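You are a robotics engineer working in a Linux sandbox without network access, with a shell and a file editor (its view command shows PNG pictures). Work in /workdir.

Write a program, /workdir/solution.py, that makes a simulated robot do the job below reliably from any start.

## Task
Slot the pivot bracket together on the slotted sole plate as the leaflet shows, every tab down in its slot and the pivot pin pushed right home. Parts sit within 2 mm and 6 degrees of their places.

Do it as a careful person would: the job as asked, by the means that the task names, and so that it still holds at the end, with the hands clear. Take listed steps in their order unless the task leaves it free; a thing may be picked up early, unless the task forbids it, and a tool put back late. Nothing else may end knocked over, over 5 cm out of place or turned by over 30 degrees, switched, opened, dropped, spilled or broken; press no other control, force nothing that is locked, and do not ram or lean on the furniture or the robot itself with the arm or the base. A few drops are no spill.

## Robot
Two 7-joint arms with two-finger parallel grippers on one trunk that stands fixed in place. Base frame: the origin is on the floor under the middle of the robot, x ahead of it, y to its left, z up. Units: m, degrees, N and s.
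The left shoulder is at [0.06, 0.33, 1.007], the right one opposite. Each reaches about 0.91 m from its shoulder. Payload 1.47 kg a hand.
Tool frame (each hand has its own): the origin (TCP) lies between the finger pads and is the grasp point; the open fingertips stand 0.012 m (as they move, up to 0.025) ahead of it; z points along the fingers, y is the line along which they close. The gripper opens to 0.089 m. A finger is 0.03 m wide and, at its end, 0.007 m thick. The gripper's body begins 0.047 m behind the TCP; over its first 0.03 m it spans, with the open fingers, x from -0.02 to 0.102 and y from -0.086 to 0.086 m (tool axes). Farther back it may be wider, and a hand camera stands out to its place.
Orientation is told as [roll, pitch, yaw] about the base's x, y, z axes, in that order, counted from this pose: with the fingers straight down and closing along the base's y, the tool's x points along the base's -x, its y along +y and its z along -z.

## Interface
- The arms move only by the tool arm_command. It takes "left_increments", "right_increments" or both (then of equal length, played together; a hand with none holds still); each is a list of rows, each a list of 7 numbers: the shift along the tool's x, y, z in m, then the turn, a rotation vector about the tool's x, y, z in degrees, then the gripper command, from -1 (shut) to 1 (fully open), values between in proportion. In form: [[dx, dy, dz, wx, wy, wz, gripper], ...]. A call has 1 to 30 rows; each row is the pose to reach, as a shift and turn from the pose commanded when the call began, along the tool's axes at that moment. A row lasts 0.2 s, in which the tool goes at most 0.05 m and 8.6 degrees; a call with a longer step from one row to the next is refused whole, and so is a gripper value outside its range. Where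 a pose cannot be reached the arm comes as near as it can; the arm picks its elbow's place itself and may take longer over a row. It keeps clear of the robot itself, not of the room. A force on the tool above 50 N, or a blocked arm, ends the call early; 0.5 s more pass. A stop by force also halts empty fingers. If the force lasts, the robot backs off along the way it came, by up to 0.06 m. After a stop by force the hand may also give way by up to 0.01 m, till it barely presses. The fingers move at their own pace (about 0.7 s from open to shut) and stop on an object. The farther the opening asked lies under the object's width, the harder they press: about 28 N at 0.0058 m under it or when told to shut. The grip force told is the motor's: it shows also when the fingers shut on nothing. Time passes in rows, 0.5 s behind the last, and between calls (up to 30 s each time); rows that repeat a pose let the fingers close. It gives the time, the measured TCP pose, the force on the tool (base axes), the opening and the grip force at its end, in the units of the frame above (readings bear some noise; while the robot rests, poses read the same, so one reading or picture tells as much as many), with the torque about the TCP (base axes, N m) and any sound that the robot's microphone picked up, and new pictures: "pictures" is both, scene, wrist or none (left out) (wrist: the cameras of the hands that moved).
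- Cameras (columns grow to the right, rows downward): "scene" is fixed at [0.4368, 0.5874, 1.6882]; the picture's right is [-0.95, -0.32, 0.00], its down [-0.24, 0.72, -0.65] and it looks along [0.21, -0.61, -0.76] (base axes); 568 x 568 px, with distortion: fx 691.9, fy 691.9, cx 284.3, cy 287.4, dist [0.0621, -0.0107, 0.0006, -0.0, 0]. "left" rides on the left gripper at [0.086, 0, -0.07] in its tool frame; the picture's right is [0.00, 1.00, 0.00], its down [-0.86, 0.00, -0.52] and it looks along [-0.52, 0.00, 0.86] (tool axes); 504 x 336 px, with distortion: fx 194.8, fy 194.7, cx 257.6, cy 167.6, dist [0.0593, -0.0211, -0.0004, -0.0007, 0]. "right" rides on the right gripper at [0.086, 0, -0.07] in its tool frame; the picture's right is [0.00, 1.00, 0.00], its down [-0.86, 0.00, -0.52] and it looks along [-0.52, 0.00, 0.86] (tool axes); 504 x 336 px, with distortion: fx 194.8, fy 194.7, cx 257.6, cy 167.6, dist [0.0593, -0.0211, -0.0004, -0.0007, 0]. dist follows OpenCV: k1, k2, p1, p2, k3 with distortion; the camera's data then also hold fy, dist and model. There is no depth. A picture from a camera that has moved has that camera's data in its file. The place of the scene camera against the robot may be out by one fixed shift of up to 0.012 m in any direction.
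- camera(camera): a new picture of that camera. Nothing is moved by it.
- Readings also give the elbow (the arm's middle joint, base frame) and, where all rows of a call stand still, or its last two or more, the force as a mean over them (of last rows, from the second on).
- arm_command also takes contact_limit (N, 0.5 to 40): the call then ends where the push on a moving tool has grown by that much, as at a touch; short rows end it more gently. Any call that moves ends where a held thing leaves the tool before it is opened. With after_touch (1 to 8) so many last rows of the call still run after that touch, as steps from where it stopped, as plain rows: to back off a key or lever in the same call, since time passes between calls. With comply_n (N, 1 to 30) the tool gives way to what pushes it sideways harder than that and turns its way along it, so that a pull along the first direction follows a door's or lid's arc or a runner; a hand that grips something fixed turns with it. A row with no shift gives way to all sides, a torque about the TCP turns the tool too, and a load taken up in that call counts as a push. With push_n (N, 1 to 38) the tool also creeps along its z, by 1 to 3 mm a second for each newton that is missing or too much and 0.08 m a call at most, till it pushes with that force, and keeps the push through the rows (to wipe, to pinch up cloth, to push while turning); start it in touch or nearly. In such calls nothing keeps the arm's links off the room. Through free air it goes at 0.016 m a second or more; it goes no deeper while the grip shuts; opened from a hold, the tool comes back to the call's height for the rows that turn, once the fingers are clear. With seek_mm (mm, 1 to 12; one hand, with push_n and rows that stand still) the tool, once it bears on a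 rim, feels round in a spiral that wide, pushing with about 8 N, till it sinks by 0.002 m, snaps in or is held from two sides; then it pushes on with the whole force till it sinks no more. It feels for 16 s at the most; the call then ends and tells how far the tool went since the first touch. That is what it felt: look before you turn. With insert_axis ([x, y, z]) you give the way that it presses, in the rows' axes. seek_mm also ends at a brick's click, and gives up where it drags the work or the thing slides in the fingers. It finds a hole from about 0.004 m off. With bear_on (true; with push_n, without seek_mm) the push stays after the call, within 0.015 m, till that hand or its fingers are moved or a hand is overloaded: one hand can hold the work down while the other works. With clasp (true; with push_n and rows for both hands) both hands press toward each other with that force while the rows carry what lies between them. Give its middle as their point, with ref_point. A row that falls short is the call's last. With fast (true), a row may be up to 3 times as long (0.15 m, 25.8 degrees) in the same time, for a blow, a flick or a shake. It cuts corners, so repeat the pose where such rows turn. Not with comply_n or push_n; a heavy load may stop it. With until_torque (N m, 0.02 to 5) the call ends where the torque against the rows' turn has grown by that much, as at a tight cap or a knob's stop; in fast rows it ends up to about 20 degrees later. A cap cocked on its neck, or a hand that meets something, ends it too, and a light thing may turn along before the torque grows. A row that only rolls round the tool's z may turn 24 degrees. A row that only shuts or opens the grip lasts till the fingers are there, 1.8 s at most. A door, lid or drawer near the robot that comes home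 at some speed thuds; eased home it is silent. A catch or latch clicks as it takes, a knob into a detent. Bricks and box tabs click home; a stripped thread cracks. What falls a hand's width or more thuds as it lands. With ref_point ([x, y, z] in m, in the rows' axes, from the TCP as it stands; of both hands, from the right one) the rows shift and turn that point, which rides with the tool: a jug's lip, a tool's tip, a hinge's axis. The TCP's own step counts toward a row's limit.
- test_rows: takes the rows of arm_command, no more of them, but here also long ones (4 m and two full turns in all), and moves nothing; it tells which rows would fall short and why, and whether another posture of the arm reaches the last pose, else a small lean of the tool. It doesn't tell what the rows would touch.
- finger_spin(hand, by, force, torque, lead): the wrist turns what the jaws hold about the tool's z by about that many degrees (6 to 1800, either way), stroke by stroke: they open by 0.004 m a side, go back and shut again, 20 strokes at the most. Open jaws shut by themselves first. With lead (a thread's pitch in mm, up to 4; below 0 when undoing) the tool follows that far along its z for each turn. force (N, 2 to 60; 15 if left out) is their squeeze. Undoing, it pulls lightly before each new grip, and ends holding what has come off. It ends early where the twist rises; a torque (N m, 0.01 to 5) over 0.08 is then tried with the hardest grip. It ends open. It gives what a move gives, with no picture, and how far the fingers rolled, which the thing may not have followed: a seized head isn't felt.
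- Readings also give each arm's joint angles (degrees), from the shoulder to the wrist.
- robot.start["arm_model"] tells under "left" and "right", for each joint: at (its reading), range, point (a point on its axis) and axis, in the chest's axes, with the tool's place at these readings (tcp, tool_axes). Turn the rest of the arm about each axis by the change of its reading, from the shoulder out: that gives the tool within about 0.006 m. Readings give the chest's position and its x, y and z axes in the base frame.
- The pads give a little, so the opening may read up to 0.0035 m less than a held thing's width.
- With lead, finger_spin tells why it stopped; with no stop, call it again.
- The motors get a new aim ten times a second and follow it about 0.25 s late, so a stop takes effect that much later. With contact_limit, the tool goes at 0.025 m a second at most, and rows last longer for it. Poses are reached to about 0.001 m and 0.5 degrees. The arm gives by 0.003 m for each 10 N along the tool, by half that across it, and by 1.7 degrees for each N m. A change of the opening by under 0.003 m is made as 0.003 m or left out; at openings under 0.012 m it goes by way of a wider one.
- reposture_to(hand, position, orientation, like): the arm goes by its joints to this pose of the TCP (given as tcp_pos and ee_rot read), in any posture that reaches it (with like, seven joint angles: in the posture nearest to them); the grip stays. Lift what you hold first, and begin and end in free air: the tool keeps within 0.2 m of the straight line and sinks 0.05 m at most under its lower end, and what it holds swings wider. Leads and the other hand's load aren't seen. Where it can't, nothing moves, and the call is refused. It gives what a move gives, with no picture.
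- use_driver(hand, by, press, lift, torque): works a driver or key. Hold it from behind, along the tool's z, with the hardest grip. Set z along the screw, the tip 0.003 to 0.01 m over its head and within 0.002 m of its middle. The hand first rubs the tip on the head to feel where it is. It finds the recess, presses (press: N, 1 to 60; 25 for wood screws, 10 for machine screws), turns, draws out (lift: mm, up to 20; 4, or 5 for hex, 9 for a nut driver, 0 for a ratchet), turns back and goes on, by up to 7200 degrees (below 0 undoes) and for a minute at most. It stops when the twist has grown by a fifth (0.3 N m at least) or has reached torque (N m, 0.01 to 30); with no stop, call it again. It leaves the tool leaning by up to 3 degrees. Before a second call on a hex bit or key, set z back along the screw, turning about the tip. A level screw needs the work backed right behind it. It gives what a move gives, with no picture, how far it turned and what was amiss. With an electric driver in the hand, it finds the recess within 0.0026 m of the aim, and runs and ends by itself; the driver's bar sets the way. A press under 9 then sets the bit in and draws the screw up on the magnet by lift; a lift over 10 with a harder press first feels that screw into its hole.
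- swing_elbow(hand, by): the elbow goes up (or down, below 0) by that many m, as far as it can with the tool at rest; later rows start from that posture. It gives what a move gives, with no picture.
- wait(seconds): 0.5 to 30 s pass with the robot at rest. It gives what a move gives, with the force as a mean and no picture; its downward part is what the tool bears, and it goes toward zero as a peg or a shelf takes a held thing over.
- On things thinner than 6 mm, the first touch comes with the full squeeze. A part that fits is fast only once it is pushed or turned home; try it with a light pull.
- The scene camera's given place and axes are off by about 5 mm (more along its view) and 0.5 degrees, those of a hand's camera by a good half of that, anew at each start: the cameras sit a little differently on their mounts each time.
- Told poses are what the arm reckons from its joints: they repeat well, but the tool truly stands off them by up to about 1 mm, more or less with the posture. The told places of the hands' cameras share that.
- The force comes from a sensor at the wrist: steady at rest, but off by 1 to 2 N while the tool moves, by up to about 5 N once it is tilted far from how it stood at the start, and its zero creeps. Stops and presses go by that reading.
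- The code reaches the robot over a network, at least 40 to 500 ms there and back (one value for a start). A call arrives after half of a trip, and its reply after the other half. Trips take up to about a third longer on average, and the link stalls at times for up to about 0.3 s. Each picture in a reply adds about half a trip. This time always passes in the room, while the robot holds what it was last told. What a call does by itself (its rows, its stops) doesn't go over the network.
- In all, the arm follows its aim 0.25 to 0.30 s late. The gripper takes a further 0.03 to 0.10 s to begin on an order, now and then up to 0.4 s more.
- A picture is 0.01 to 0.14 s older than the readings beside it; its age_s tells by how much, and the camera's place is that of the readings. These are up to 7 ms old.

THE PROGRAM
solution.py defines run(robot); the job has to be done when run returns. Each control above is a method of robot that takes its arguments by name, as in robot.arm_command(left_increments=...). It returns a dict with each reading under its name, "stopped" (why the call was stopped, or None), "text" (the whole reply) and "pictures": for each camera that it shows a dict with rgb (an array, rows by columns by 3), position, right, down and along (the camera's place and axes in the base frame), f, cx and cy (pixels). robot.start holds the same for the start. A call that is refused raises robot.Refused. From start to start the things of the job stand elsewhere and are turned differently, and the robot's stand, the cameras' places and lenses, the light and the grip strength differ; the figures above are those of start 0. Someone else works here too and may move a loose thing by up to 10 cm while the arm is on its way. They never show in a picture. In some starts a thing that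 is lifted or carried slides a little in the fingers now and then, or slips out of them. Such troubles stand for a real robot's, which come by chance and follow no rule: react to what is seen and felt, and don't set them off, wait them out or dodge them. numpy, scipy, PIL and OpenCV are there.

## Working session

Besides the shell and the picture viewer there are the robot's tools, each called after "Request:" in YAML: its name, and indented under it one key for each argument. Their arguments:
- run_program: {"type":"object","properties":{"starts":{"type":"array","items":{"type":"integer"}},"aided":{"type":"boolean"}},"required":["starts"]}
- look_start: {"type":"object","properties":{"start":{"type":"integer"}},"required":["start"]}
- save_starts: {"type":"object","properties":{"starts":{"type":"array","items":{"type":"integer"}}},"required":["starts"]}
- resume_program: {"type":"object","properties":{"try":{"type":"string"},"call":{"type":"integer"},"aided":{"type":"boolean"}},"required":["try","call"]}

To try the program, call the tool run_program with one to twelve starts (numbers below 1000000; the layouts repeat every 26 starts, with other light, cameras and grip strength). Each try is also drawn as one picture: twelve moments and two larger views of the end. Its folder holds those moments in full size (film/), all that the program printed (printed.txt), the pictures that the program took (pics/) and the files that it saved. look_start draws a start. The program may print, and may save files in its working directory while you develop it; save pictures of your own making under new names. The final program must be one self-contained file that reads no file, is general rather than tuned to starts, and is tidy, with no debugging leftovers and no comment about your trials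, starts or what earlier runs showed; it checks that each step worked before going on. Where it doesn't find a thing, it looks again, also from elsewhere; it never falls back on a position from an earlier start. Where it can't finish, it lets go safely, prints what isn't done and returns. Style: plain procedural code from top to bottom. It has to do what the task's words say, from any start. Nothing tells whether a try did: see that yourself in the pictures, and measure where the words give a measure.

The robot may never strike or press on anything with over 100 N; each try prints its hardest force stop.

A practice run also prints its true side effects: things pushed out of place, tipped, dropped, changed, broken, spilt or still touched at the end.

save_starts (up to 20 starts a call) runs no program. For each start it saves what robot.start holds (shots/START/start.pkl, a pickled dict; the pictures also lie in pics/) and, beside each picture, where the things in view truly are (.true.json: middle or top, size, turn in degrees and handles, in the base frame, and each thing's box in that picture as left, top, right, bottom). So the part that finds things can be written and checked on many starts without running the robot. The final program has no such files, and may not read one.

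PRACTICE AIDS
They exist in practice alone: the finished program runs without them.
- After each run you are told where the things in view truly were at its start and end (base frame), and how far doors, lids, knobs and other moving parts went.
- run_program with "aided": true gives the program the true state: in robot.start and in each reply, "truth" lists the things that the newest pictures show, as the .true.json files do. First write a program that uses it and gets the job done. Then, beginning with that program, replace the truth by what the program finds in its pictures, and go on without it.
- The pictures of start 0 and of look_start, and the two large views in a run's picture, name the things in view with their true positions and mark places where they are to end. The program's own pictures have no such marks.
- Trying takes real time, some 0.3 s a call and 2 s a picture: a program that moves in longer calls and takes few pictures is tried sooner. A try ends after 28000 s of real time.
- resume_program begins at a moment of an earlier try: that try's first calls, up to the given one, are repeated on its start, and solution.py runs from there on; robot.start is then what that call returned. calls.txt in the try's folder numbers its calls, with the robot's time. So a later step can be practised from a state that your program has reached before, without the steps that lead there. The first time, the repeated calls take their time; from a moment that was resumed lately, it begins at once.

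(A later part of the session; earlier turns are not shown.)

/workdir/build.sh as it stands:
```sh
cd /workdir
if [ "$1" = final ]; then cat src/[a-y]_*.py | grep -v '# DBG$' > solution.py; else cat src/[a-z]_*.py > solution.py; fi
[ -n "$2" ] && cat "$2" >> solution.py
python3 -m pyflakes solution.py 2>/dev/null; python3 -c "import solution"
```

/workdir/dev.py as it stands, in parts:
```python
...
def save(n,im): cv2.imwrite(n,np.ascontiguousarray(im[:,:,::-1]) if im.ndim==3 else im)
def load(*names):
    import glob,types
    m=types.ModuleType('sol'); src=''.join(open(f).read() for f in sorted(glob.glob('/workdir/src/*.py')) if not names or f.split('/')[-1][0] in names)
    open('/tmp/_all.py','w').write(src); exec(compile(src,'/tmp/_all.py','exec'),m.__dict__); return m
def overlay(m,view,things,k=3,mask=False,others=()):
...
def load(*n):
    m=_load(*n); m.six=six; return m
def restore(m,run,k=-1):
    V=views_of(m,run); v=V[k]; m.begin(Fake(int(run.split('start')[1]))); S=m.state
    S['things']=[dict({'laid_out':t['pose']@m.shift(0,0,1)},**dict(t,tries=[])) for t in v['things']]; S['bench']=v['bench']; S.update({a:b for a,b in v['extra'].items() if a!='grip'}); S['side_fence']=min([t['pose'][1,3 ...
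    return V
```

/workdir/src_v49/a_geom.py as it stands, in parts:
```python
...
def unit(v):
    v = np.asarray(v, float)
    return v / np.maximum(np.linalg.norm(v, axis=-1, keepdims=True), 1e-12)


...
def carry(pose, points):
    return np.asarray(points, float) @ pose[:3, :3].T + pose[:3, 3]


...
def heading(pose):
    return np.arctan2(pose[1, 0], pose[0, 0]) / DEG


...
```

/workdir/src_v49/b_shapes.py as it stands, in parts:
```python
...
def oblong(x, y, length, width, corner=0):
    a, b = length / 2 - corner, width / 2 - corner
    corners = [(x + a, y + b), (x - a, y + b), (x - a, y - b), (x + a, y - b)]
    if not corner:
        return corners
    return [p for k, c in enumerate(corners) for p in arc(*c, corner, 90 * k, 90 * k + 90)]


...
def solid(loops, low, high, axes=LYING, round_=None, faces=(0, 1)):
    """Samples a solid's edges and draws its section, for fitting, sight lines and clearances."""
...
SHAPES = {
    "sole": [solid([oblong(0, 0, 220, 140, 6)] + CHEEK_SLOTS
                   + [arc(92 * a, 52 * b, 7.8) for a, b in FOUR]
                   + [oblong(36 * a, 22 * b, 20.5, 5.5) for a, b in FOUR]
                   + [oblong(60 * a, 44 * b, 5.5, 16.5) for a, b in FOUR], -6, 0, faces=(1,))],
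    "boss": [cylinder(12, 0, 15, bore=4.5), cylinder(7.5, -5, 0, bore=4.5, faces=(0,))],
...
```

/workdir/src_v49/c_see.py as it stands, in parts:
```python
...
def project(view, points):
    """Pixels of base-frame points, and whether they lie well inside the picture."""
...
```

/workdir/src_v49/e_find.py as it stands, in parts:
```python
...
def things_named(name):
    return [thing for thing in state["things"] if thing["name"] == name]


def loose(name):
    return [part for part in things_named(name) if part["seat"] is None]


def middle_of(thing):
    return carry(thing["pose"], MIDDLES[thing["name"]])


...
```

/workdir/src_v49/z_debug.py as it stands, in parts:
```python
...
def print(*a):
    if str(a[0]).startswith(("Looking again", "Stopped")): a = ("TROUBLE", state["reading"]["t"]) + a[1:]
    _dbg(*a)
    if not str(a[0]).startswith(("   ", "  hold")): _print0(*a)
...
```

Request:
run_program:
  starts: [210,211,212,213,214,215,216,217]
  aided: true

```text
start 210: the program ran to its end; ended at 763 s after 407 calls; force stops 0; side effects: none; picture: runs/050_start210/film.png
truly, at the start (base frame, m): slotted sole plate middle [0.702, 0.016, 0.743], turned -173.0 degrees; long rib middle [0.71, 0.245, 0.771], turned -90.0 degrees; sloped cross rib middle [0.61, 0.245, 0.769], turned -90.0 degrees; round-topped cheek plate middle [0.765, -0.197, 0.799], turned -90.0 degrees; long rib middle [0.76, 0.245, 0.771], turned -90.0 degrees; sloped cross rib middle [0.66, 0.245, 0.769], turned -90.0 degrees; round-topped cheek plate middle [0.765, -0.283, 0.799], turned -90.0 degrees; narrow deck plate middle [0.67, -0.24, 0.765], turned -90.0 degrees; threaded weld boss middle [0.6, -0.157, 0.75], turned -133.0 degrees; threaded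 weld boss middle [0.546, 0.335, 0.75], turned 154.0 degrees; threaded weld boss middle [0.803, -0.2, 0.75], turned 176.0 degrees; threaded weld boss middle [0.679, -0.108, 0.75], turned -91.0 degrees; pivot pin middle [0.584, -0.24, 0.764], turned 0.0 degrees
truly, at the end (base frame, m): slotted sole plate middle [0.644, 0.044, 0.743], turned -174.0 degrees; long rib middle [0.646, 0.022, 0.766], turned 6.0 degrees; sloped cross rib middle [0.602, 0.123, 0.755], turned -79.0 degrees; round-topped cheek plate middle [0.763, -0.197, 0.799], turned -90.0 degrees; long rib middle [0.652, -0.098, 0.742], turned 6.0 degrees; sloped cross rib middle [0.66, 0.245, 0.769], turned -90.0 degrees; round-topped cheek plate middle [0.765, -0.283, 0.799], turned -90.0 degrees; narrow deck plate middle [0.67, -0.24, 0.765], turned -90.0 degrees; threaded weld boss middle [0.558, -0.018, 0.751], turned -96.0 degrees; threaded weld boss middle [0.73, 0.106, 0.751], turned 101.0 degrees; threaded weld boss middle [0.741, 0.002, 0.751], turned -144.0 degrees; threaded weld boss middle [0.547, 0.085, 0.751], turned -69.0 degrees; pivot pin middle [0.584, -0.24, 0.764], turned 0.0 degrees; blue stop pin middle [0.587, 0.454, 0.768], turned -90.0 degrees; blue stop pin middle [0.587, 0.51, 0.768], turned -90.0 degrees; blue stop pin middle [0.643, 0.454, 0.768], turned -90.0 degrees
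TROUBLE 476.6 forced drop of cross rib
  part seen cross rib [0.63 0.12] 6 5749 [0.76, 0.76, 0.76, 0.76, 0.76, 0.76, 0.76, 0.76] (1411, array([0.601, 0.123, 0.755]), 96)
  part seen long rib [0.64 0.07] 6 5615 [0.86, 0.86, 0.86, 0.86, 0.86, 0.86, 0.86, 0.86] (1645, array([0.642, 0.063, 0.765]), 12)
  part seen long rib [ 0.65 -0.08] 6 4141 [0.79, 0.79, 0.79, 0.79, 0.79, 0.79, 0.79, 0.79] (1790, array([ 0.652, -0.096,  0.743]), 90)
  part seen long rib [ 0.65 -0.1 ] 6 4182 [0.79, 0.79, 0.79, 0.79, 0.79, 0.79, 0.79, 0.79] (1745, array([ 0.652, -0.096,  0.743]), 90)
Not seated: long rib, cross rib, cross rib, deck, cheek, cheek, pin

start 211: the program ran to its end; ended at 1188 s after 724 calls; force stops 0; side effects: none; picture: runs/050_start211/film.png
truly, at the start (base frame, m): slotted sole plate middle [0.717, -0.051, 0.743], turned -91.0 degrees; long rib middle [0.71, 0.195, 0.771], turned -90.0 degrees; sloped cross rib middle [0.61, 0.195, 0.769], turned -90.0 degrees; round-topped cheek plate middle [0.765, -0.247, 0.799], turned -90.0 degrees; long rib middle [0.76, 0.195, 0.771], turned -90.0 degrees; sloped cross rib middle [0.66, 0.195, 0.769], turned -90.0 degrees; round-topped cheek plate middle [0.765, -0.333, 0.799], turned -90.0 degrees; narrow deck plate middle [0.67, -0.29, 0.765], turned -90.0 degrees; threaded weld boss middle [0.571, -0.2, 0.75], turned 84.0 degrees; threaded weld boss middle [0.821, 0.052, 0.75], turned -135.0 degrees; threaded weld boss middle [0.569, 0.056, 0.75], turned 58.0 degrees; threaded weld boss middle [0.576, -0.032, 0.75], turned 118.0 degrees; pivot pin middle [0.584, -0.29, 0.764], turned 0.0 degrees; orange star knob middle [0.57, 0.585, 0.754], turned 0.0 degrees; blue stop pin middle [0.587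, 0.516, 0.768], turned -90.0 degrees; red spacer block middle [0.575, 0.684, 0.75], turned -90.0 degrees
truly, at the end (base frame, m): slotted sole plate middle [0.641, -0.024, 0.743], turned -91.0 degrees; long rib middle [0.619, -0.023, 0.766], turned -91.0 degrees; sloped cross rib middle [0.64, -0.083, 0.763], turned -1.0 degrees; round-topped cheek plate middle [0.641, -0.003, 0.795], turned 179.0 degrees; long rib middle [0.664, -0.024, 0.766], turned -91.0 degrees; sloped cross rib middle [0.642, 0.037, 0.763], turned -1.0 degrees; round-topped cheek plate middle [0.641, -0.043, 0.795], turned -1.0 degrees; narrow deck plate middle [0.641, -0.023, 0.789], turned -91.0 degrees; threaded weld boss middle [0.691, -0.117, 0.751], turned 86.0 degrees; threaded weld boss middle [0.694, 0.068, 0.751], turned -91.0 degrees; threaded weld boss middle [0.588, -0.115, 0.751], turned 58.0 degrees; threaded weld boss middle [0.59, 0.069, 0.751], turned 119.0 degrees; pivot pin middle [0.641, -0.023, 0.821], turned -1.0 degrees; blue stop pin middle [0.587, 0.404, 0.768], turned -90.0 degrees
TROUBLE 423.2 forced drop of long rib
  part seen long rib [0.65 0.03] 6 5842 [0.73, 0.73, 0.73, 0.73, 0.73, 0.73, 0.73, 0.73] (1722, array([0.65, 0.03, 0.77]), 0)
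TROUBLE 764.3 forced drop of deck
  part seen deck [ 0.64 -0.04] 6 6758 [0.71, 0.7, 0.7, 0.7, 0.7, 0.7, 0.7, 0.7] (2190, array([ 0.642, -0.039,  0.794]), 0)
The bracket is together.

start 212: the program ran to its end; ended at 1099 s after 661 calls; force stops 0; side effects: none; picture: runs/050_start212/film.png
truly, at the start (base frame, m): slotted sole plate middle [0.7, -0.12, 0.743], turned 68.0 degrees; long rib middle [0.71, 0.145, 0.771], turned -90.0 degrees; sloped cross rib middle [0.61, 0.145, 0.769], turned -90.0 degrees; round-topped cheek plate middle [0.765, -0.297, 0.799], turned -90.0 degrees; long rib middle [0.76, 0.145, 0.771], turned -90.0 degrees; sloped cross rib middle [0.66, 0.145, 0.769], turned -90.0 degrees; round-topped cheek plate middle [0.765, -0.383, 0.799], turned -90.0 degrees; narrow deck plate middle [0.67, -0.34, 0.765], turned -90.0 degrees; threaded weld boss middle [0.544, -0.235, 0.75], turned -105.0 degrees; threaded weld boss middle [0.55, 0.108, 0.75], turned -34.0 degrees; threaded weld boss middle [0.558, -0.013, 0.75], turned -173.0 degrees; threaded weld boss middle [0.632, 0.04, 0.75], turned -119.0 degrees; pivot pin middle [0.584, -0.34, 0.764], turned 0.0 degrees; blue stop pin middle [0.587, 0.354, 0.768], turned -90.0 degrees; blue stop pin middle [0.643, 0.354, 0.768], turned -90.0 degrees; blue stop pin middle [0.587, 0.41, 0.768], turned -90.0 degrees
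truly, at the end (base frame, m): slotted sole plate middle [0.623, -0.091, 0.743], turned 88.0 degrees; long rib middle [0.601, -0.089, 0.766], turned -92.0 degrees; sloped cross rib middle [0.621, -0.151, 0.763], turned 178.0 degrees; round-topped cheek plate middle [0.624, -0.071, 0.795], turned 178.0 degrees; long rib middle [0.646, -0.091, 0.766], turned -92.0 degrees; sloped cross rib middle [0.625, -0.03, 0.763], turned -2.0 degrees; round-topped cheek plate middle [0.622, -0.111, 0.795], turned -2.0 degrees; narrow deck plate middle [0.623, -0.091, 0.789], turned 88.0 degrees; threaded weld boss middle [0.672, -0.185, 0.751], turned -108.0 degrees; threaded weld boss middle [0.575, 0.003, 0.751], turned -33.0 degrees; threaded weld boss middle [0.567, -0.181, 0.751], turned -159.0 degrees; threaded weld boss middle [0.678, 0.0, 0.751], turned 180.0 degrees; pivot pin middle [0.612, -0.262, 0.751], turned -4.0 degrees; short frame tube middle [0.76, 0.351, 0.752], turned 0.0 degrees
TROUBLE 460.6 forced drop of cross rib
  part seen cross rib [0.66 0.08] 6 4421 [0.73, 0.73, 0.73, 0.73, 0.73, 0.73, 0.73, 0.73] (1201, array([0.669, 0.063, 0.774]), 14)
TROUBLE 896.9 forced drop of pin
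  part seen pin [ 0.62 -0.28] 6 4658 [0.68, 0.68, 0.68, 0.68, 0.68, 0.68, 0.68, 0.68] (773, array([ 0.611, -0.271,  0.752]), 147)
TROUBLE 984.4 the fingers met something on their way to the pin
  part seen pin [ 0.61 -0.27] 6 4504 [0.68, 0.68, 0.68, 0.68, 0.68, 0.68, 0.68, 0.68] (779, array([ 0.611, -0.271,  0.752]), 156)
  part seen pin [ 0.61 -0.27] 6 4549 [0.67, 0.67, 0.67, 0.67, 0.66, 0.66, 0.66, 0.66] (778, array([ 0.611, -0.271,  0.752]), 4)
Not seated: pin

start 213: the program ran to its end; ended at 1163 s after 696 calls; force stops 0; side effects: none; picture: runs/050_start213/film.png
truly, at the start (base frame, m): slotted sole plate middle [0.687, 0.018, 0.743], turned -97.0 degrees; long rib middle [0.71, 0.245, 0.771], turned -90.0 degrees; sloped cross rib middle [0.61, 0.245, 0.769], turned -90.0 degrees; round-topped cheek plate middle [0.765, -0.197, 0.799], turned -90.0 degrees; long rib middle [0.76, 0.245, 0.771], turned -90.0 degrees; sloped cross rib middle [0.66, 0.245, 0.769], turned -90.0 degrees; round-topped cheek plate middle [0.765, -0.283, 0.799], turned -90.0 degrees; narrow deck plate middle [0.67, -0.24, 0.765], turned -90.0 degrees; threaded weld boss middle [0.813, 0.133, 0.75], turned -102.0 degrees; threaded weld boss middle [0.562, -0.132, 0.75], turned -5.0 degrees; threaded weld boss middle [0.558, -0.083, 0.75], turned -180.0 degrees; threaded weld boss middle [0.823, -0.079, 0.75], turned -161.0 degrees; pivot pin middle [0.584, -0.24, 0.764], turned 0.0 degrees; blue stop pin middle [0.587, 0.566, 0.768], turned -90.0 degrees; blue stop pin middle [0.587, 0.51, 0.768], turned -90.0 degrees; blue stop pin middle [0.587, 0.454, 0.768], turned -90.0 degrees
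truly, at the end (base frame, m): slotted sole plate middle [0.67, 0.017, 0.743], turned -98.0 degrees; long rib middle [0.648, 0.021, 0.766], turned -98.0 degrees; sloped cross rib middle [0.662, -0.042, 0.763], turned -8.0 degrees; round-topped cheek plate middle [0.673, 0.037, 0.795], turned 172.0 degrees; long rib middle [0.693, 0.014, 0.766], turned -98.0 degrees; sloped cross rib middle [0.678, 0.077, 0.763], turned -8.0 degrees; round-topped cheek plate middle [0.667, -0.002, 0.795], turned 172.0 degrees; narrow deck plate middle [0.67, 0.018, 0.789], turned -98.0 degrees; threaded weld boss middle [0.734, 0.102, 0.751], turned -124.0 degrees; threaded weld boss middle [0.606, -0.067, 0.751], turned -10.0 degrees; threaded weld boss middle [0.631, 0.115, 0.751], turned 157.0 degrees; threaded weld boss middle [0.71, -0.08, 0.751], turned 145.0 degrees; pivot pin middle [0.639, -0.169, 0.751], turned -171.0 degrees; blue stop pin middle [0.643, 0.454, 0.768], turned -90.0 degrees; short frame tube middle [0.76, 0.451, 0.752], turned 0.0 degrees
TROUBLE 313.3 forced drop of long rib
  part seen long rib [0.7 0.2] 6 5432 [0.79, 0.79, 0.79, 0.79, 0.79, 0.79, 0.79, 0.79] (1745, array([0.697, 0.186, 0.78 ]), 8)
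TROUBLE 417.2 it found no way there; nothing moved
TROUBLE 419.7 a move was cut short (out of reach)
  part seen long rib [0.7  0.19] 6 5773 [0.78, 0.78, 0.78, 0.78, 0.78, 0.78, 0.78, 0.78] (1758, array([0.697, 0.185, 0.78 ]), 8)
TROUBLE 1004.6 forced drop of pin
  part seen pin [ 0.63 -0.18] 6 5046 [0.5, 0.49, 0.49, 0.49, 0.49, 0.49, 0.48, 0.48] (790, array([ 0.639, -0.178,  0.751]), 8)
  part seen pin [ 0.64 -0.18] 8 9018 [0.58, 0.57, 0.57, 0.57, 0.57, 0.57, 0.57, 0.57] (1023, array([ 0.639, -0.178,  0.752]), 37)
  part seen pin [ 0.64 -0.18] 6 4565 [0.57, 0.57, 0.57, 0.57, 0.57, 0.57, 0.57, 0.57] (787, array([ 0.639, -0.178,  0.752]), 34)
Not seated: pin

start 214: the program ran to its end; ended at 1149 s after 706 calls; force stops 0; side effects: none; picture: runs/050_start214/film.png
truly, at the start (base frame, m): slotted sole plate middle [0.676, -0.064, 0.743], turned -92.0 degrees; long rib middle [0.71, 0.195, 0.771], turned -90.0 degrees; sloped cross rib middle [0.61, 0.195, 0.769], turned -90.0 degrees; round-topped cheek plate middle [0.765, -0.247, 0.799], turned -90.0 degrees; long rib middle [0.76, 0.195, 0.771], turned -90.0 degrees; sloped cross rib middle [0.66, 0.195, 0.769], turned -90.0 degrees; round-topped cheek plate middle [0.765, -0.333, 0.799], turned -90.0 degrees; narrow deck plate middle [0.67, -0.29, 0.765], turned -90.0 degrees; threaded weld boss middle [0.543, 0.166, 0.75], turned -3.0 degrees; threaded weld boss middle [0.566, -0.144, 0.75], turned -179.0 degrees; threaded weld boss middle [0.545, -0.038, 0.75], turned 2.0 degrees; threaded weld boss middle [0.563, 0.036, 0.75], turned 74.0 degrees; pivot pin middle [0.584, -0.29, 0.764], turned 0.0 degrees
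truly, at the end (base frame, m): slotted sole plate middle [0.659, -0.038, 0.743], turned -92.0 degrees; long rib middle [0.637, -0.036, 0.766], turned -92.0 degrees; sloped cross rib middle [0.657, -0.098, 0.764], turned -2.0 degrees; round-topped cheek plate middle [0.66, -0.017, 0.795], turned 178.0 degrees; long rib middle [0.682, -0.038, 0.766], turned -92.0 degrees; sloped cross rib middle [0.662, 0.022, 0.763], turned -3.0 degrees; round-topped cheek plate middle [0.659, -0.057, 0.795], turned -2.0 degrees; narrow deck plate middle [0.659, -0.037, 0.789], turned -92.0 degrees; threaded weld boss middle [0.611, 0.057, 0.751], turned -24.0 degrees; threaded weld boss middle [0.707, -0.132, 0.751], turned -16.0 degrees; threaded weld boss middle [0.715, 0.052, 0.751], turned 71.0 degrees; pivot pin middle [0.659, -0.037, 0.822], turned -2.0 degrees; short frame tube middle [0.76, 0.401, 0.752], turned 0.0 degrees
TROUBLE 450.7 a part slipped out of the fingers
  part seen cross rib [0.66 0.2 ] 6 4711 [0.77, 0.76, 0.76, 0.76, 0.76, 0.76, 0.76, 0.76] (928, array([0.66 , 0.195, 0.769]), 1)
TROUBLE 907.4 forced drop of pin
  part seen pin [ 0.65 -0.2 ] 6 5503 [0.74, 0.74, 0.74, 0.74, 0.74, 0.73, 0.73, 0.73] (810, array([ 0.593, -0.153,  0.754]), 154)
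  part seen pin [ 0.59 -0.15] 8 9662 [0.77, 0.77, 0.76, 0.76, 0.76, 0.76, 0.76, 0.76] (1025, array([ 0.593, -0.153,  0.753]), 167)
The bracket is together.

start 215: the program ran to its end; ended at 1134 s after 703 calls; force stops 0; side effects: none; picture: runs/050_start215/film.png
truly, at the start (base frame, m): slotted sole plate middle [0.692, 0.03, 0.743], turned -91.0 degrees; long rib middle [0.71, 0.245, 0.771], turned -90.0 degrees; sloped cross rib middle [0.61, 0.245, 0.769], turned -90.0 degrees; round-topped cheek plate middle [0.765, -0.197, 0.799], turned -90.0 degrees; long rib middle [0.76, 0.245, 0.771], turned -90.0 degrees; sloped cross rib middle [0.66, 0.245, 0.769], turned -90.0 degrees; round-topped cheek plate middle [0.765, -0.283, 0.799], turned -90.0 degrees; narrow deck plate middle [0.67, -0.24, 0.765], turned -90.0 degrees; threaded weld boss middle [0.545, -0.092, 0.75], turned -90.0 degrees; threaded weld boss middle [0.549, 0.087, 0.75], turned -31.0 degrees; threaded weld boss middle [0.816, -0.068, 0.75], turned 63.0 degrees; threaded weld boss middle [0.56, -0.148, 0.75], turned 148.0 degrees; pivot pin middle [0.584, -0.24, 0.764], turned 0.0 degrees; blue stop pin middle [0.587, 0.454, 0.768], turned -90.0 degrees
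truly, at the end (base frame, m): slotted sole plate middle [0.656, 0.031, 0.743], turned -90.0 degrees; long rib middle [0.634, 0.031, 0.766], turned -90.0 degrees; sloped cross rib middle [0.656, -0.029, 0.763], turned 0.0 degrees; round-topped cheek plate middle [0.657, 0.052, 0.795], turned 180.0 degrees; long rib middle [0.679, 0.031, 0.766], turned -90.0 degrees; sloped cross rib middle [0.656, 0.091, 0.763], turned 0.0 degrees; round-topped cheek plate middle [0.657, 0.012, 0.795], turned 180.0 degrees; narrow deck plate middle [0.656, 0.031, 0.789], turned -90.0 degrees; threaded weld boss middle [0.604, 0.122, 0.751], turned -74.0 degrees; threaded weld boss middle [0.708, 0.123, 0.751], turned -16.0 degrees; threaded weld boss middle [0.708, -0.061, 0.751], turned 30.0 degrees; threaded weld boss middle [0.604, -0.062, 0.751], turned 179.0 degrees; pivot pin middle [0.657, 0.031, 0.821], turned 0.0 degrees; blue stop pin middle [0.587, 0.454, 0.768], turned -90.0 degrees; blue stop pin middle [0.587, 0.51, 0.768], turned -90.0 degrees; blue stop pin middle [0.643, 0.454, 0.768], turned -90.0 degrees
TROUBLE 336.2 forced drop of long rib
  part seen long rib [0.69 0.19] 6 4832 [0.69, 0.69, 0.69, 0.69, 0.69, 0.69, 0.69, 0.69] (1745, array([0.689, 0.171, 0.779]), 10)
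TROUBLE 701.8 forced drop of deck
  part seen deck [0.66 0.01] 6 5853 [0.73, 0.73, 0.73, 0.72, 0.72, 0.72, 0.72, 0.72] (2248, array([0.657, 0.007, 0.794]), 179)
The bracket is together.

start 216: the program ran to its end; ended at 1365 s after 877 calls; force stops 0; side effects: none; picture: runs/050_start216/film.png
truly, at the start (base frame, m): slotted sole plate middle [0.745, -0.098, 0.743], turned 159.0 degrees; long rib middle [0.71, 0.145, 0.771], turned -90.0 degrees; sloped cross rib middle [0.61, 0.145, 0.769], turned -90.0 degrees; round-topped cheek plate middle [0.765, -0.297, 0.799], turned -90.0 degrees; long rib middle [0.76, 0.145, 0.771], turned -90.0 degrees; sloped cross rib middle [0.66, 0.145, 0.769], turned -90.0 degrees; round-topped cheek plate middle [0.765, -0.383, 0.799], turned -90.0 degrees; narrow deck plate middle [0.67, -0.34, 0.765], turned -90.0 degrees; threaded weld boss middle [0.841, 0.104, 0.75], turned -43.0 degrees; threaded weld boss middle [0.549, -0.084, 0.75], turned 99.0 degrees; threaded weld boss middle [0.625, -0.49, 0.75], turned -22.0 degrees; threaded weld boss middle [0.566, -0.019, 0.75], turned -137.0 degrees; pivot pin middle [0.584, -0.34, 0.764], turned 0.0 degrees; blue stop pin middle [0.587, 0.354, 0.768], turned -90.0 degrees
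truly, at the end (base frame, m): slotted sole plate middle [0.69, -0.099, 0.743], turned 157.0 degrees; long rib middle [0.699, -0.078, 0.766], turned -23.0 degrees; sloped cross rib middle [0.745, -0.123, 0.764], turned -113.0 degrees; round-topped cheek plate middle [0.673, -0.091, 0.795], turned -113.0 degrees; long rib middle [0.681, -0.12, 0.766], turned -24.0 degrees; sloped cross rib middle [0.635, -0.075, 0.763], turned -113.0 degrees; round-topped cheek plate middle [0.709, -0.107, 0.795], turned 67.0 degrees; narrow deck plate middle [0.691, -0.099, 0.789], turned -23.0 degrees; threaded weld boss middle [0.627, -0.015, 0.751], turned -111.0 degrees; threaded weld boss middle [0.585, -0.11, 0.751], turned 107.0 degrees; threaded weld boss middle [0.753, -0.183, 0.751], turned -14.0 degrees; threaded weld boss middle [0.796, -0.087, 0.751], turned -99.0 degrees; pivot pin middle [0.691, -0.099, 0.821], turned -113.0 degrees; blue stop pin middle [0.587, 0.354, 0.768], turned -90.0 degrees; blue stop pin middle [0.587, 0.41, 0.768], turned -90.0 degrees; blue stop pin middle [0.587, 0.466, 0.768], turned -90.0 degrees
TROUBLE 170.1 a part slipped out of the fingers
  boss seen [(0.57, 413), (0.66, 496), (0.53, 522), (0.51, 619), (0.5, 482), (0.65, 502), (0.48, 572), (0.52, 635)] [ 0.583 -0.107  0.752] 48 0.71 503
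TROUBLE 462.7 forced drop of long rib
  part seen long rib [ 0.71 -0.  ] 6 5307 [0.67, 0.67, 0.67, 0.67, 0.67, 0.66, 0.66, 0.65] (1684, array([ 0.712, -0.003,  0.765]), 1)
TROUBLE 847.3 forced drop of cheek
  part seen cheek [ 0.65 -0.13] 6 2956 [0.63, 0.62, 0.62, 0.62, 0.62, 0.62, 0.62, 0.62] (1056, array([ 0.645, -0.137,  0.804]), 20)
TROUBLE 1186.5 a part slipped out of the fingers
  part seen pin [ 0.58 -0.35] 6 4611 [0.59, 0.59, 0.59, 0.59, 0.59, 0.59, 0.58, 0.58] (782, array([ 0.585, -0.349,  0.763]), 166)
The bracket is together.

start 217: the program ran to its end; ended at 1897 s after 1232 calls; force stops 1, the hardest at 50 N; side effects: none; picture: runs/050_start217/film.png
truly, at the start (base frame, m): slotted sole plate middle [0.697, -0.056, 0.743], turned -113.0 degrees; long rib middle [0.71, 0.195, 0.771], turned -90.0 degrees; sloped cross rib middle [0.61, 0.195, 0.769], turned -90.0 degrees; round-topped cheek plate middle [0.765, -0.247, 0.799], turned -90.0 degrees; long rib middle [0.76, 0.195, 0.771], turned -90.0 degrees; sloped cross rib middle [0.66, 0.195, 0.769], turned -90.0 degrees; round-topped cheek plate middle [0.765, -0.333, 0.799], turned -90.0 degrees; narrow deck plate middle [0.67, -0.29, 0.765], turned -90.0 degrees; threaded weld boss middle [0.555, -0.166, 0.75], turned -13.0 degrees; threaded weld boss middle [0.543, 0.284, 0.75], turned -133.0 degrees; threaded weld boss middle [0.516, -0.116, 0.75], turned 25.0 degrees; threaded weld boss middle [0.535, -0.004, 0.75], turned 132.0 degrees; pivot pin middle [0.584, -0.29, 0.764], turned 0.0 degrees; blue stop pin middle [0.587, 0.404, 0.768], turned -90.0 degrees; blue stop pin middle [0.643, 0.404, 0.768], turned -90.0 degrees
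truly, at the end (base frame, m): 
TROUBLE 330.1 forced drop of long rib
  part seen long rib [0.64 0.02] 6 4353 [0.79, 0.79, 0.79, 0.79, 0.79, 0.79, 0.79, 0.79] (1778, array([0.637, 0.018, 0.77 ]), 0)
TROUBLE 699.0 forced drop of cheek
  part seen cheek [ 0.64 -0.07] 6 3800 [0.73, 0.73, 0.73, 0.73, 0.73, 0.73, 0.73, 0.73] (1129, array([ 0.652, -0.03 ,  0.794]), 90)
TROUBLE 1203.9 the cheek would not go in
  part seen cheek [ 0.65 -0.03] 6 5309 [0.82, 0.82, 0.82, 0.82, 0.82, 0.82, 0.82, 0.82] (1111, array([ 0.652, -0.03 ,  0.795]), 90)
TROUBLE 1489.4 a part slipped out of the fingers
  part seen cheek [ 0.64 -0.05] 6 6163 [0.78, 0.78, 0.78, 0.78, 0.78, 0.78, 0.78, 0.78] (857, array([ 0.643, -0.054,  0.803]), 0)
  boss seen [(0.76, 446), (0.57, 419), (0.62, 468), (0.65, 594), (0.73, 472), (0.58, 472), (0.58, 523), (0.77, 686)] [ 0.59  -0.105  0.761] 179 0.77 687
  boss seen [(0.44, 490), (0.56, 486), (0.71, 546), (0.44, 687)] [0.872 0.001 0.752] 90 0.72 544
  boss seen [(0.63, 426), (0.54, 417), (0.51, 490), (0.55, 556), (0.59, 439), (0.48, 458), (0.5, 526), (0.66, 662)] [0.673 0.058 0.761] 178 0.67 658
Not seated: boss, boss, boss, boss, deck, cheek, cheek, pin
```

```bash
cd /workdir && sh build.sh && awk '/forced drop of cheek/{c++} c>=1' runs/050_start217/log.txt | grep -v "feel\|still\|look #\|by joints\|sole fit" | grep "==\|TROUBLE\|hold\|held fit\|part fit\|force\|LOST\|>>\|   in \|carry" | cut -c1-210 | head -36
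```

```text
TROUBLE 699.0 forced drop of cheek
   == cheek left [ 0.651 -0.036  0.794] lean 30 w 0.052000000000000005 cost 5.4 to [ 0.639 -0.048  0.792]
   part fit cheek 0.85 170 [ 0.16  0.23  0.36  0.   -0.   -0.06]
   carry heights [18, 37] goal 10 via [ 0.64  -0.042]
  hold cheek 2 0.88 240 [ 0.09 -0.45 -0.2   0.03 -0.03 -0.13]
   held fit cheek 0.89 143 [ 0.03 -0.13  0.29  0.1  -0.09 -0.04]
  hold cheek 2 0.83 170 [ 0.1  -0.63 -1.06 -2.68  0.05 -0.07]
  hold cheek 2 0.84 235 [-0.03 -0.49 -0.1  -1.65 -0.03 -0.12]
   held fit cheek 0.86 145 [-0.1  -0.22  0.42  0.12  0.05 -0.15]
  hold cheek 2 0.86 165 [ 0.01 -0.25  0.16 -0.73  0.05 -0.12]
  hold cheek 2 0.77 233 [-0.08 -1.12 -0.72 -3.22  0.01 -0.26]
   held fit cheek 0.76 144 [-0.12 -0.26  0.29  0.02  0.15 -0.47]
  hold cheek 2 0.75 225 [ 0.16  0.24 -0.02  0.23 -0.06 -0.23]
TROUBLE 1203.9 the cheek would not go in
  hold cheek 2 0.82 228 [ 0.15 -0.24 -0.01 -1.13 -0.21 -0.12]
   carry heights [-22, -42] goal -43 via [ 0.652 -0.036]
   == cheek left [ 0.651 -0.036  0.795] lean 30 w 0.052000000000000005 cost 5.3 to [ 0.639 -0.048  0.792]
   part fit cheek 0.82 170 [ 0.27  0.32  0.52  0.   -0.   -0.1 ]
   carry heights [18, 37] goal 10 via [ 0.64  -0.042]
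  hold cheek 2 0.85 235 [ 0.14 -0.13 -0.74 -0.32  0.17 -0.07]
   held fit cheek 0.9 142 [-0.07 -0.28  0.64  0.17  0.04  0.02]
  hold cheek 2 0.86 180 [ 0.02 -1.09  0.23 -4.05 -0.05  0.02]
  hold cheek 2 0.86 240 [-0.01  0.28 -0.11  0.66  0.04 -0.01]
   held fit cheek 0.9 147 [ 0.01 -0.18  0.35  0.12 -0.04  0.06]
  hold cheek 2 0.84 170 [ 0.01 -0.29  0.28 -0.46 -0.07  0.1 ]
      LOST 1489.4 stopped in row 1 (left hand): the force on the tool passed its limit at 50 N (the readings are from after the stop); the commanded pose is now the measured one None [('cheek', array([ 0.639, -
TROUBLE 1489.4 a part slipped out of the fingers
         >> heard thud
         >> stopped in row 3 (left hand) the held thing left the tool; the commanded pose is now the measured one
```

```bash
cd /workdir && awk '/forced drop of cheek/{c++} c>=1' runs/050_start217/log.txt | grep -B7 "LOST 1489" | cut -c1-170; echo; awk '/forced drop of cheek/{c++} c>=1' runs/050_start217/log.txt | grep "feel" | sed -n '1,26p' | awk 'NR%2==0' | cut -c1-130
```

```text
      feel 33 [ 0.9 -0.4 14.2  1.   0.1 -1.4] [ 0.1 -2.9  4.4] [-0.19 -0.03  0.22]
      feel 34 [ 0.9 -0.4 14.2  1.   0.1 -1.5] [-0.  -2.8  4.3] [-0.17 -0.06  0.21]
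      feel 35 [ 0.8  0.1 14.3  0.9  0.  -1.5] [ 0.7 -3.4  3.6] [-0.16  0.    0.03]
      feel 36 [ 1.3  0.6 14.2 -0.4  0.1 -1.4] [-0.7 -1.1  0.6] [-0.03  0.02  0.03]
      feel 37 [ 0.5  0.7 14.3 -1.  -0.2 -1.9] [ 0.8 -0.8  1.5] [ 0.01 -0.02  0.07]
      feel 38 [ 0.4  0.5 14.1 -0.9 -0.  -1.9] [1.1 1.4 3.9] [0.02 0.02 0.08]
      feel 39 [ 0.5 -0.6 14.2 -1.3 -0.1 -2. ] [-0.3  3.1  4.1] [ 0.03  0.07 -0.01]
      LOST 1489.4 stopped in row 1 (left hand): the force on the tool passed its limit at 50 N (the readings are from after the stop); the commanded pose is now the measu

      feel 0 [ 0.4  0.2 62.5  0.1 -0.1  0.2] [0.1 0.1 0.3] [-0.04  0.01  0.02]
      feel 0 [ 0.2  0.5 55.8  0.1 -0.2  0.1] [0.5 0.1 0.4] [-0.06  0.04  0.07]
      feel 1 [ 0.3  0.6 52.3  0.1 -0.1  0.2] [0.4 0.1 0.1] [-0.03  0.03  0.06]
      feel 1 [-0.4 -0.2 50.1  0.1 -0.1  0.2] [ 0.3 -0.1  0.1] [-0.    0.03  0.06]
      feel 1 [-0.2  0.5 48.   0.1 -0.1  0.2] [ 0.1 -0.3  0. ] [0.   0.01 0.01]
      feel 0 [-0.1  0.6 43.9  0.1 -0.2  0.1] [ 0.3 -0.3  0.1] [-0.01  0.02  0.03]
      feel 0 [ 0.1  0.6 38.   0.1 -0.1  0.2] [ 0.2 -0.1  0.3] [-0.06  0.01  0.03]
      feel 0 [ 0.4  0.4 31.9  0.2 -0.1  0.2] [-0.7  0.4  0.3] [-0.03  0.03  0.  ]
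      feel 0 [-0.1 -0.  25.7  0.1 -0.1  0.1] [0.4 0.2 0.3] [-0.05  0.04  0.06]
      feel 0 [-0.1  0.3 19.7  0.1 -0.1  0.2] [0.4 0.  0.1] [-0.    0.02  0.05]
      feel 0 [-0.1  0.4 13.9  0.1 -0.1  0.2] [0.3 0.  0.7] [-0.03  0.03  0.05]
      feel 2 [-0.7  0.9 14.  -0.3 -0.1  0.2] [ 0.6 -0.8  4.6] [-0.12  0.04  0.02]
      feel 4 [-0.7  1.  14.2  0.2 -0.1  0.3] [ 1.4 -1.5  5.3] [-0.14  0.09  0.07]
```

```bash
cd /workdir && grep -B7 "TROUBLE 984.4" runs/050_start212/log.txt | cut -c1-200 | grep -v "look #"; grep "== pin" runs/050_start212/log.txt | tail -1; cat > q.py <<'EOF'
from dev import *
m=load(*"abcdefghy")
ims=[]
for run,name in (('050_start212','pin'),('050_start213','pin'),('050_start210','long rib')):
    V=restore(m,run,-1); S=m.state
    p=[t for t in m.loose(name)][0]; c=m.middle_of(p)
    best=sorted(V[-6:],key=lambda v:m.unit(c-v['pose'][:3,3])[2])[0]
    im=overlay(m,best,[(m.SHAPES[name],p['pose'])],k=2); u,v=m.project(best,c[None])[0][0]*2
    u=int(np.clip(u,225,1008-225)); v=int(np.clip(v,200,672-200)); ims.append(im[v-200:v+200,u-225:u+225])
    print(run,np.round(p['pose'][:3,3],3),round(m.heading(p['pose'])))
save('v/a.png',np.hstack(ims))
EOF
python3 q.py
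```

```text
       979.8 r n16 [ 0.61  -0.301  0.82 ] e[ 0.3  1.6 -0.8] a0.3 F[-0.5, 0.0, 0.1] T[-0.03, -0.06, 0.01] w88.8 q7 -80 el-0.32 s0.480 q6 46 pred 47 -0.32  
   part fit pin 0.64 136 [ 0.26  0.4  -0.39  0.   -0.   -0.14]
       981.5 r n2 [ 0.61  -0.3    0.819] e[-0.2  0.   0.2] a0.1 F[-0.5, 0.0, 0.1] T[-0.02, -0.08, 0.01] w36.4 q7 -80 el-0.32 s0.481 q6 46 pred 47 -0.32  
       982.4 r n1 [ 0.61  -0.302  0.805] e[ 0.2 -0.2  0. ] a0.3 F[-0.1, 0.4, -0.2] T[-0.08, 0.01, 0.01] w36.4 q7 -80 el-0.32 s0.479 q6 45 pred 45 -0.32  
       984.4 r n2 [ 0.61  -0.302  0.77 ] e[ 0.3  0.1 10.2] a0.2 F[-0.2, 0.0, 1.1] T[-0.04, 0.0, 0.01] w36.4 q7 -79 el-0.32 s0.477 q6 41 pred 41 -0.31 {'contact_limit': 6} stopped in row 2 (right hand)
         >> stopped in row 2 (right hand) the force on the tool changed by as much as was asked; the commanded pose now lies on the row's line, as far along as the tool got
TROUBLE 984.4 the fingers met something on their way to the pin
   == pin right [ 0.61  -0.284  0.753] lean 3 w 0.024 cost 3.2 to [ 0.622 -0.113  0.822]
050_start212 [ 0.61 -0.28  0.75] -92
050_start213 [ 0.64 -0.19  0.75] -91
050_start210 [ 0.65 -0.08  0.74] -174
```

View /workdir/v/a.png

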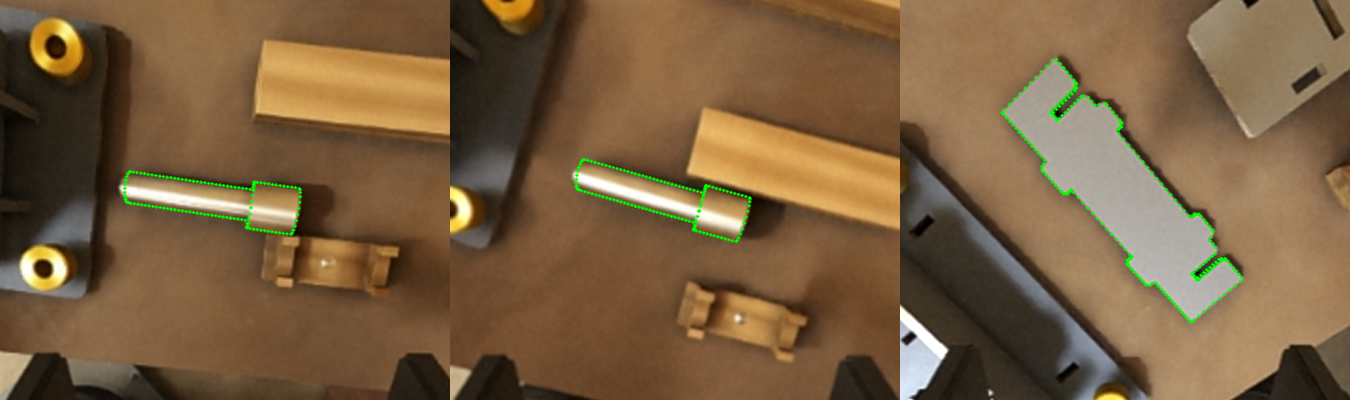

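```bash
cd /workdir && cat > q.py <<'EOF'
from dev import *
m=load(*"abcdefghy")
V=restore(m,'050_start213',-1); S=m.state
cr=m.things_named('pin cradle')[0]; c=m.carry(cr['pose'],[-.033,0,-.015])
shape=m.SHAPES['pin cradle']+[m.solid([m.oblong(-33,0,70,26)],-24,-14)]
ims=[]
for v in V[-6:]:
    im=overlay(m,v,[(shape,cr['pose'])],k=4); u,w=m.project(v,c[None])[0][0]*4
    u=int(np.clip(u,200,2016-200)); w=int(np.clip(w,150,1344-150)); ims.append(im[w-150:w+150,u-200:u+200])
save('v/a.png',np.vstack([np.hstack(ims[:3]),np.hstack(ims[3:])]))
EOF
python3 q.py
```

```text
(no output)
```

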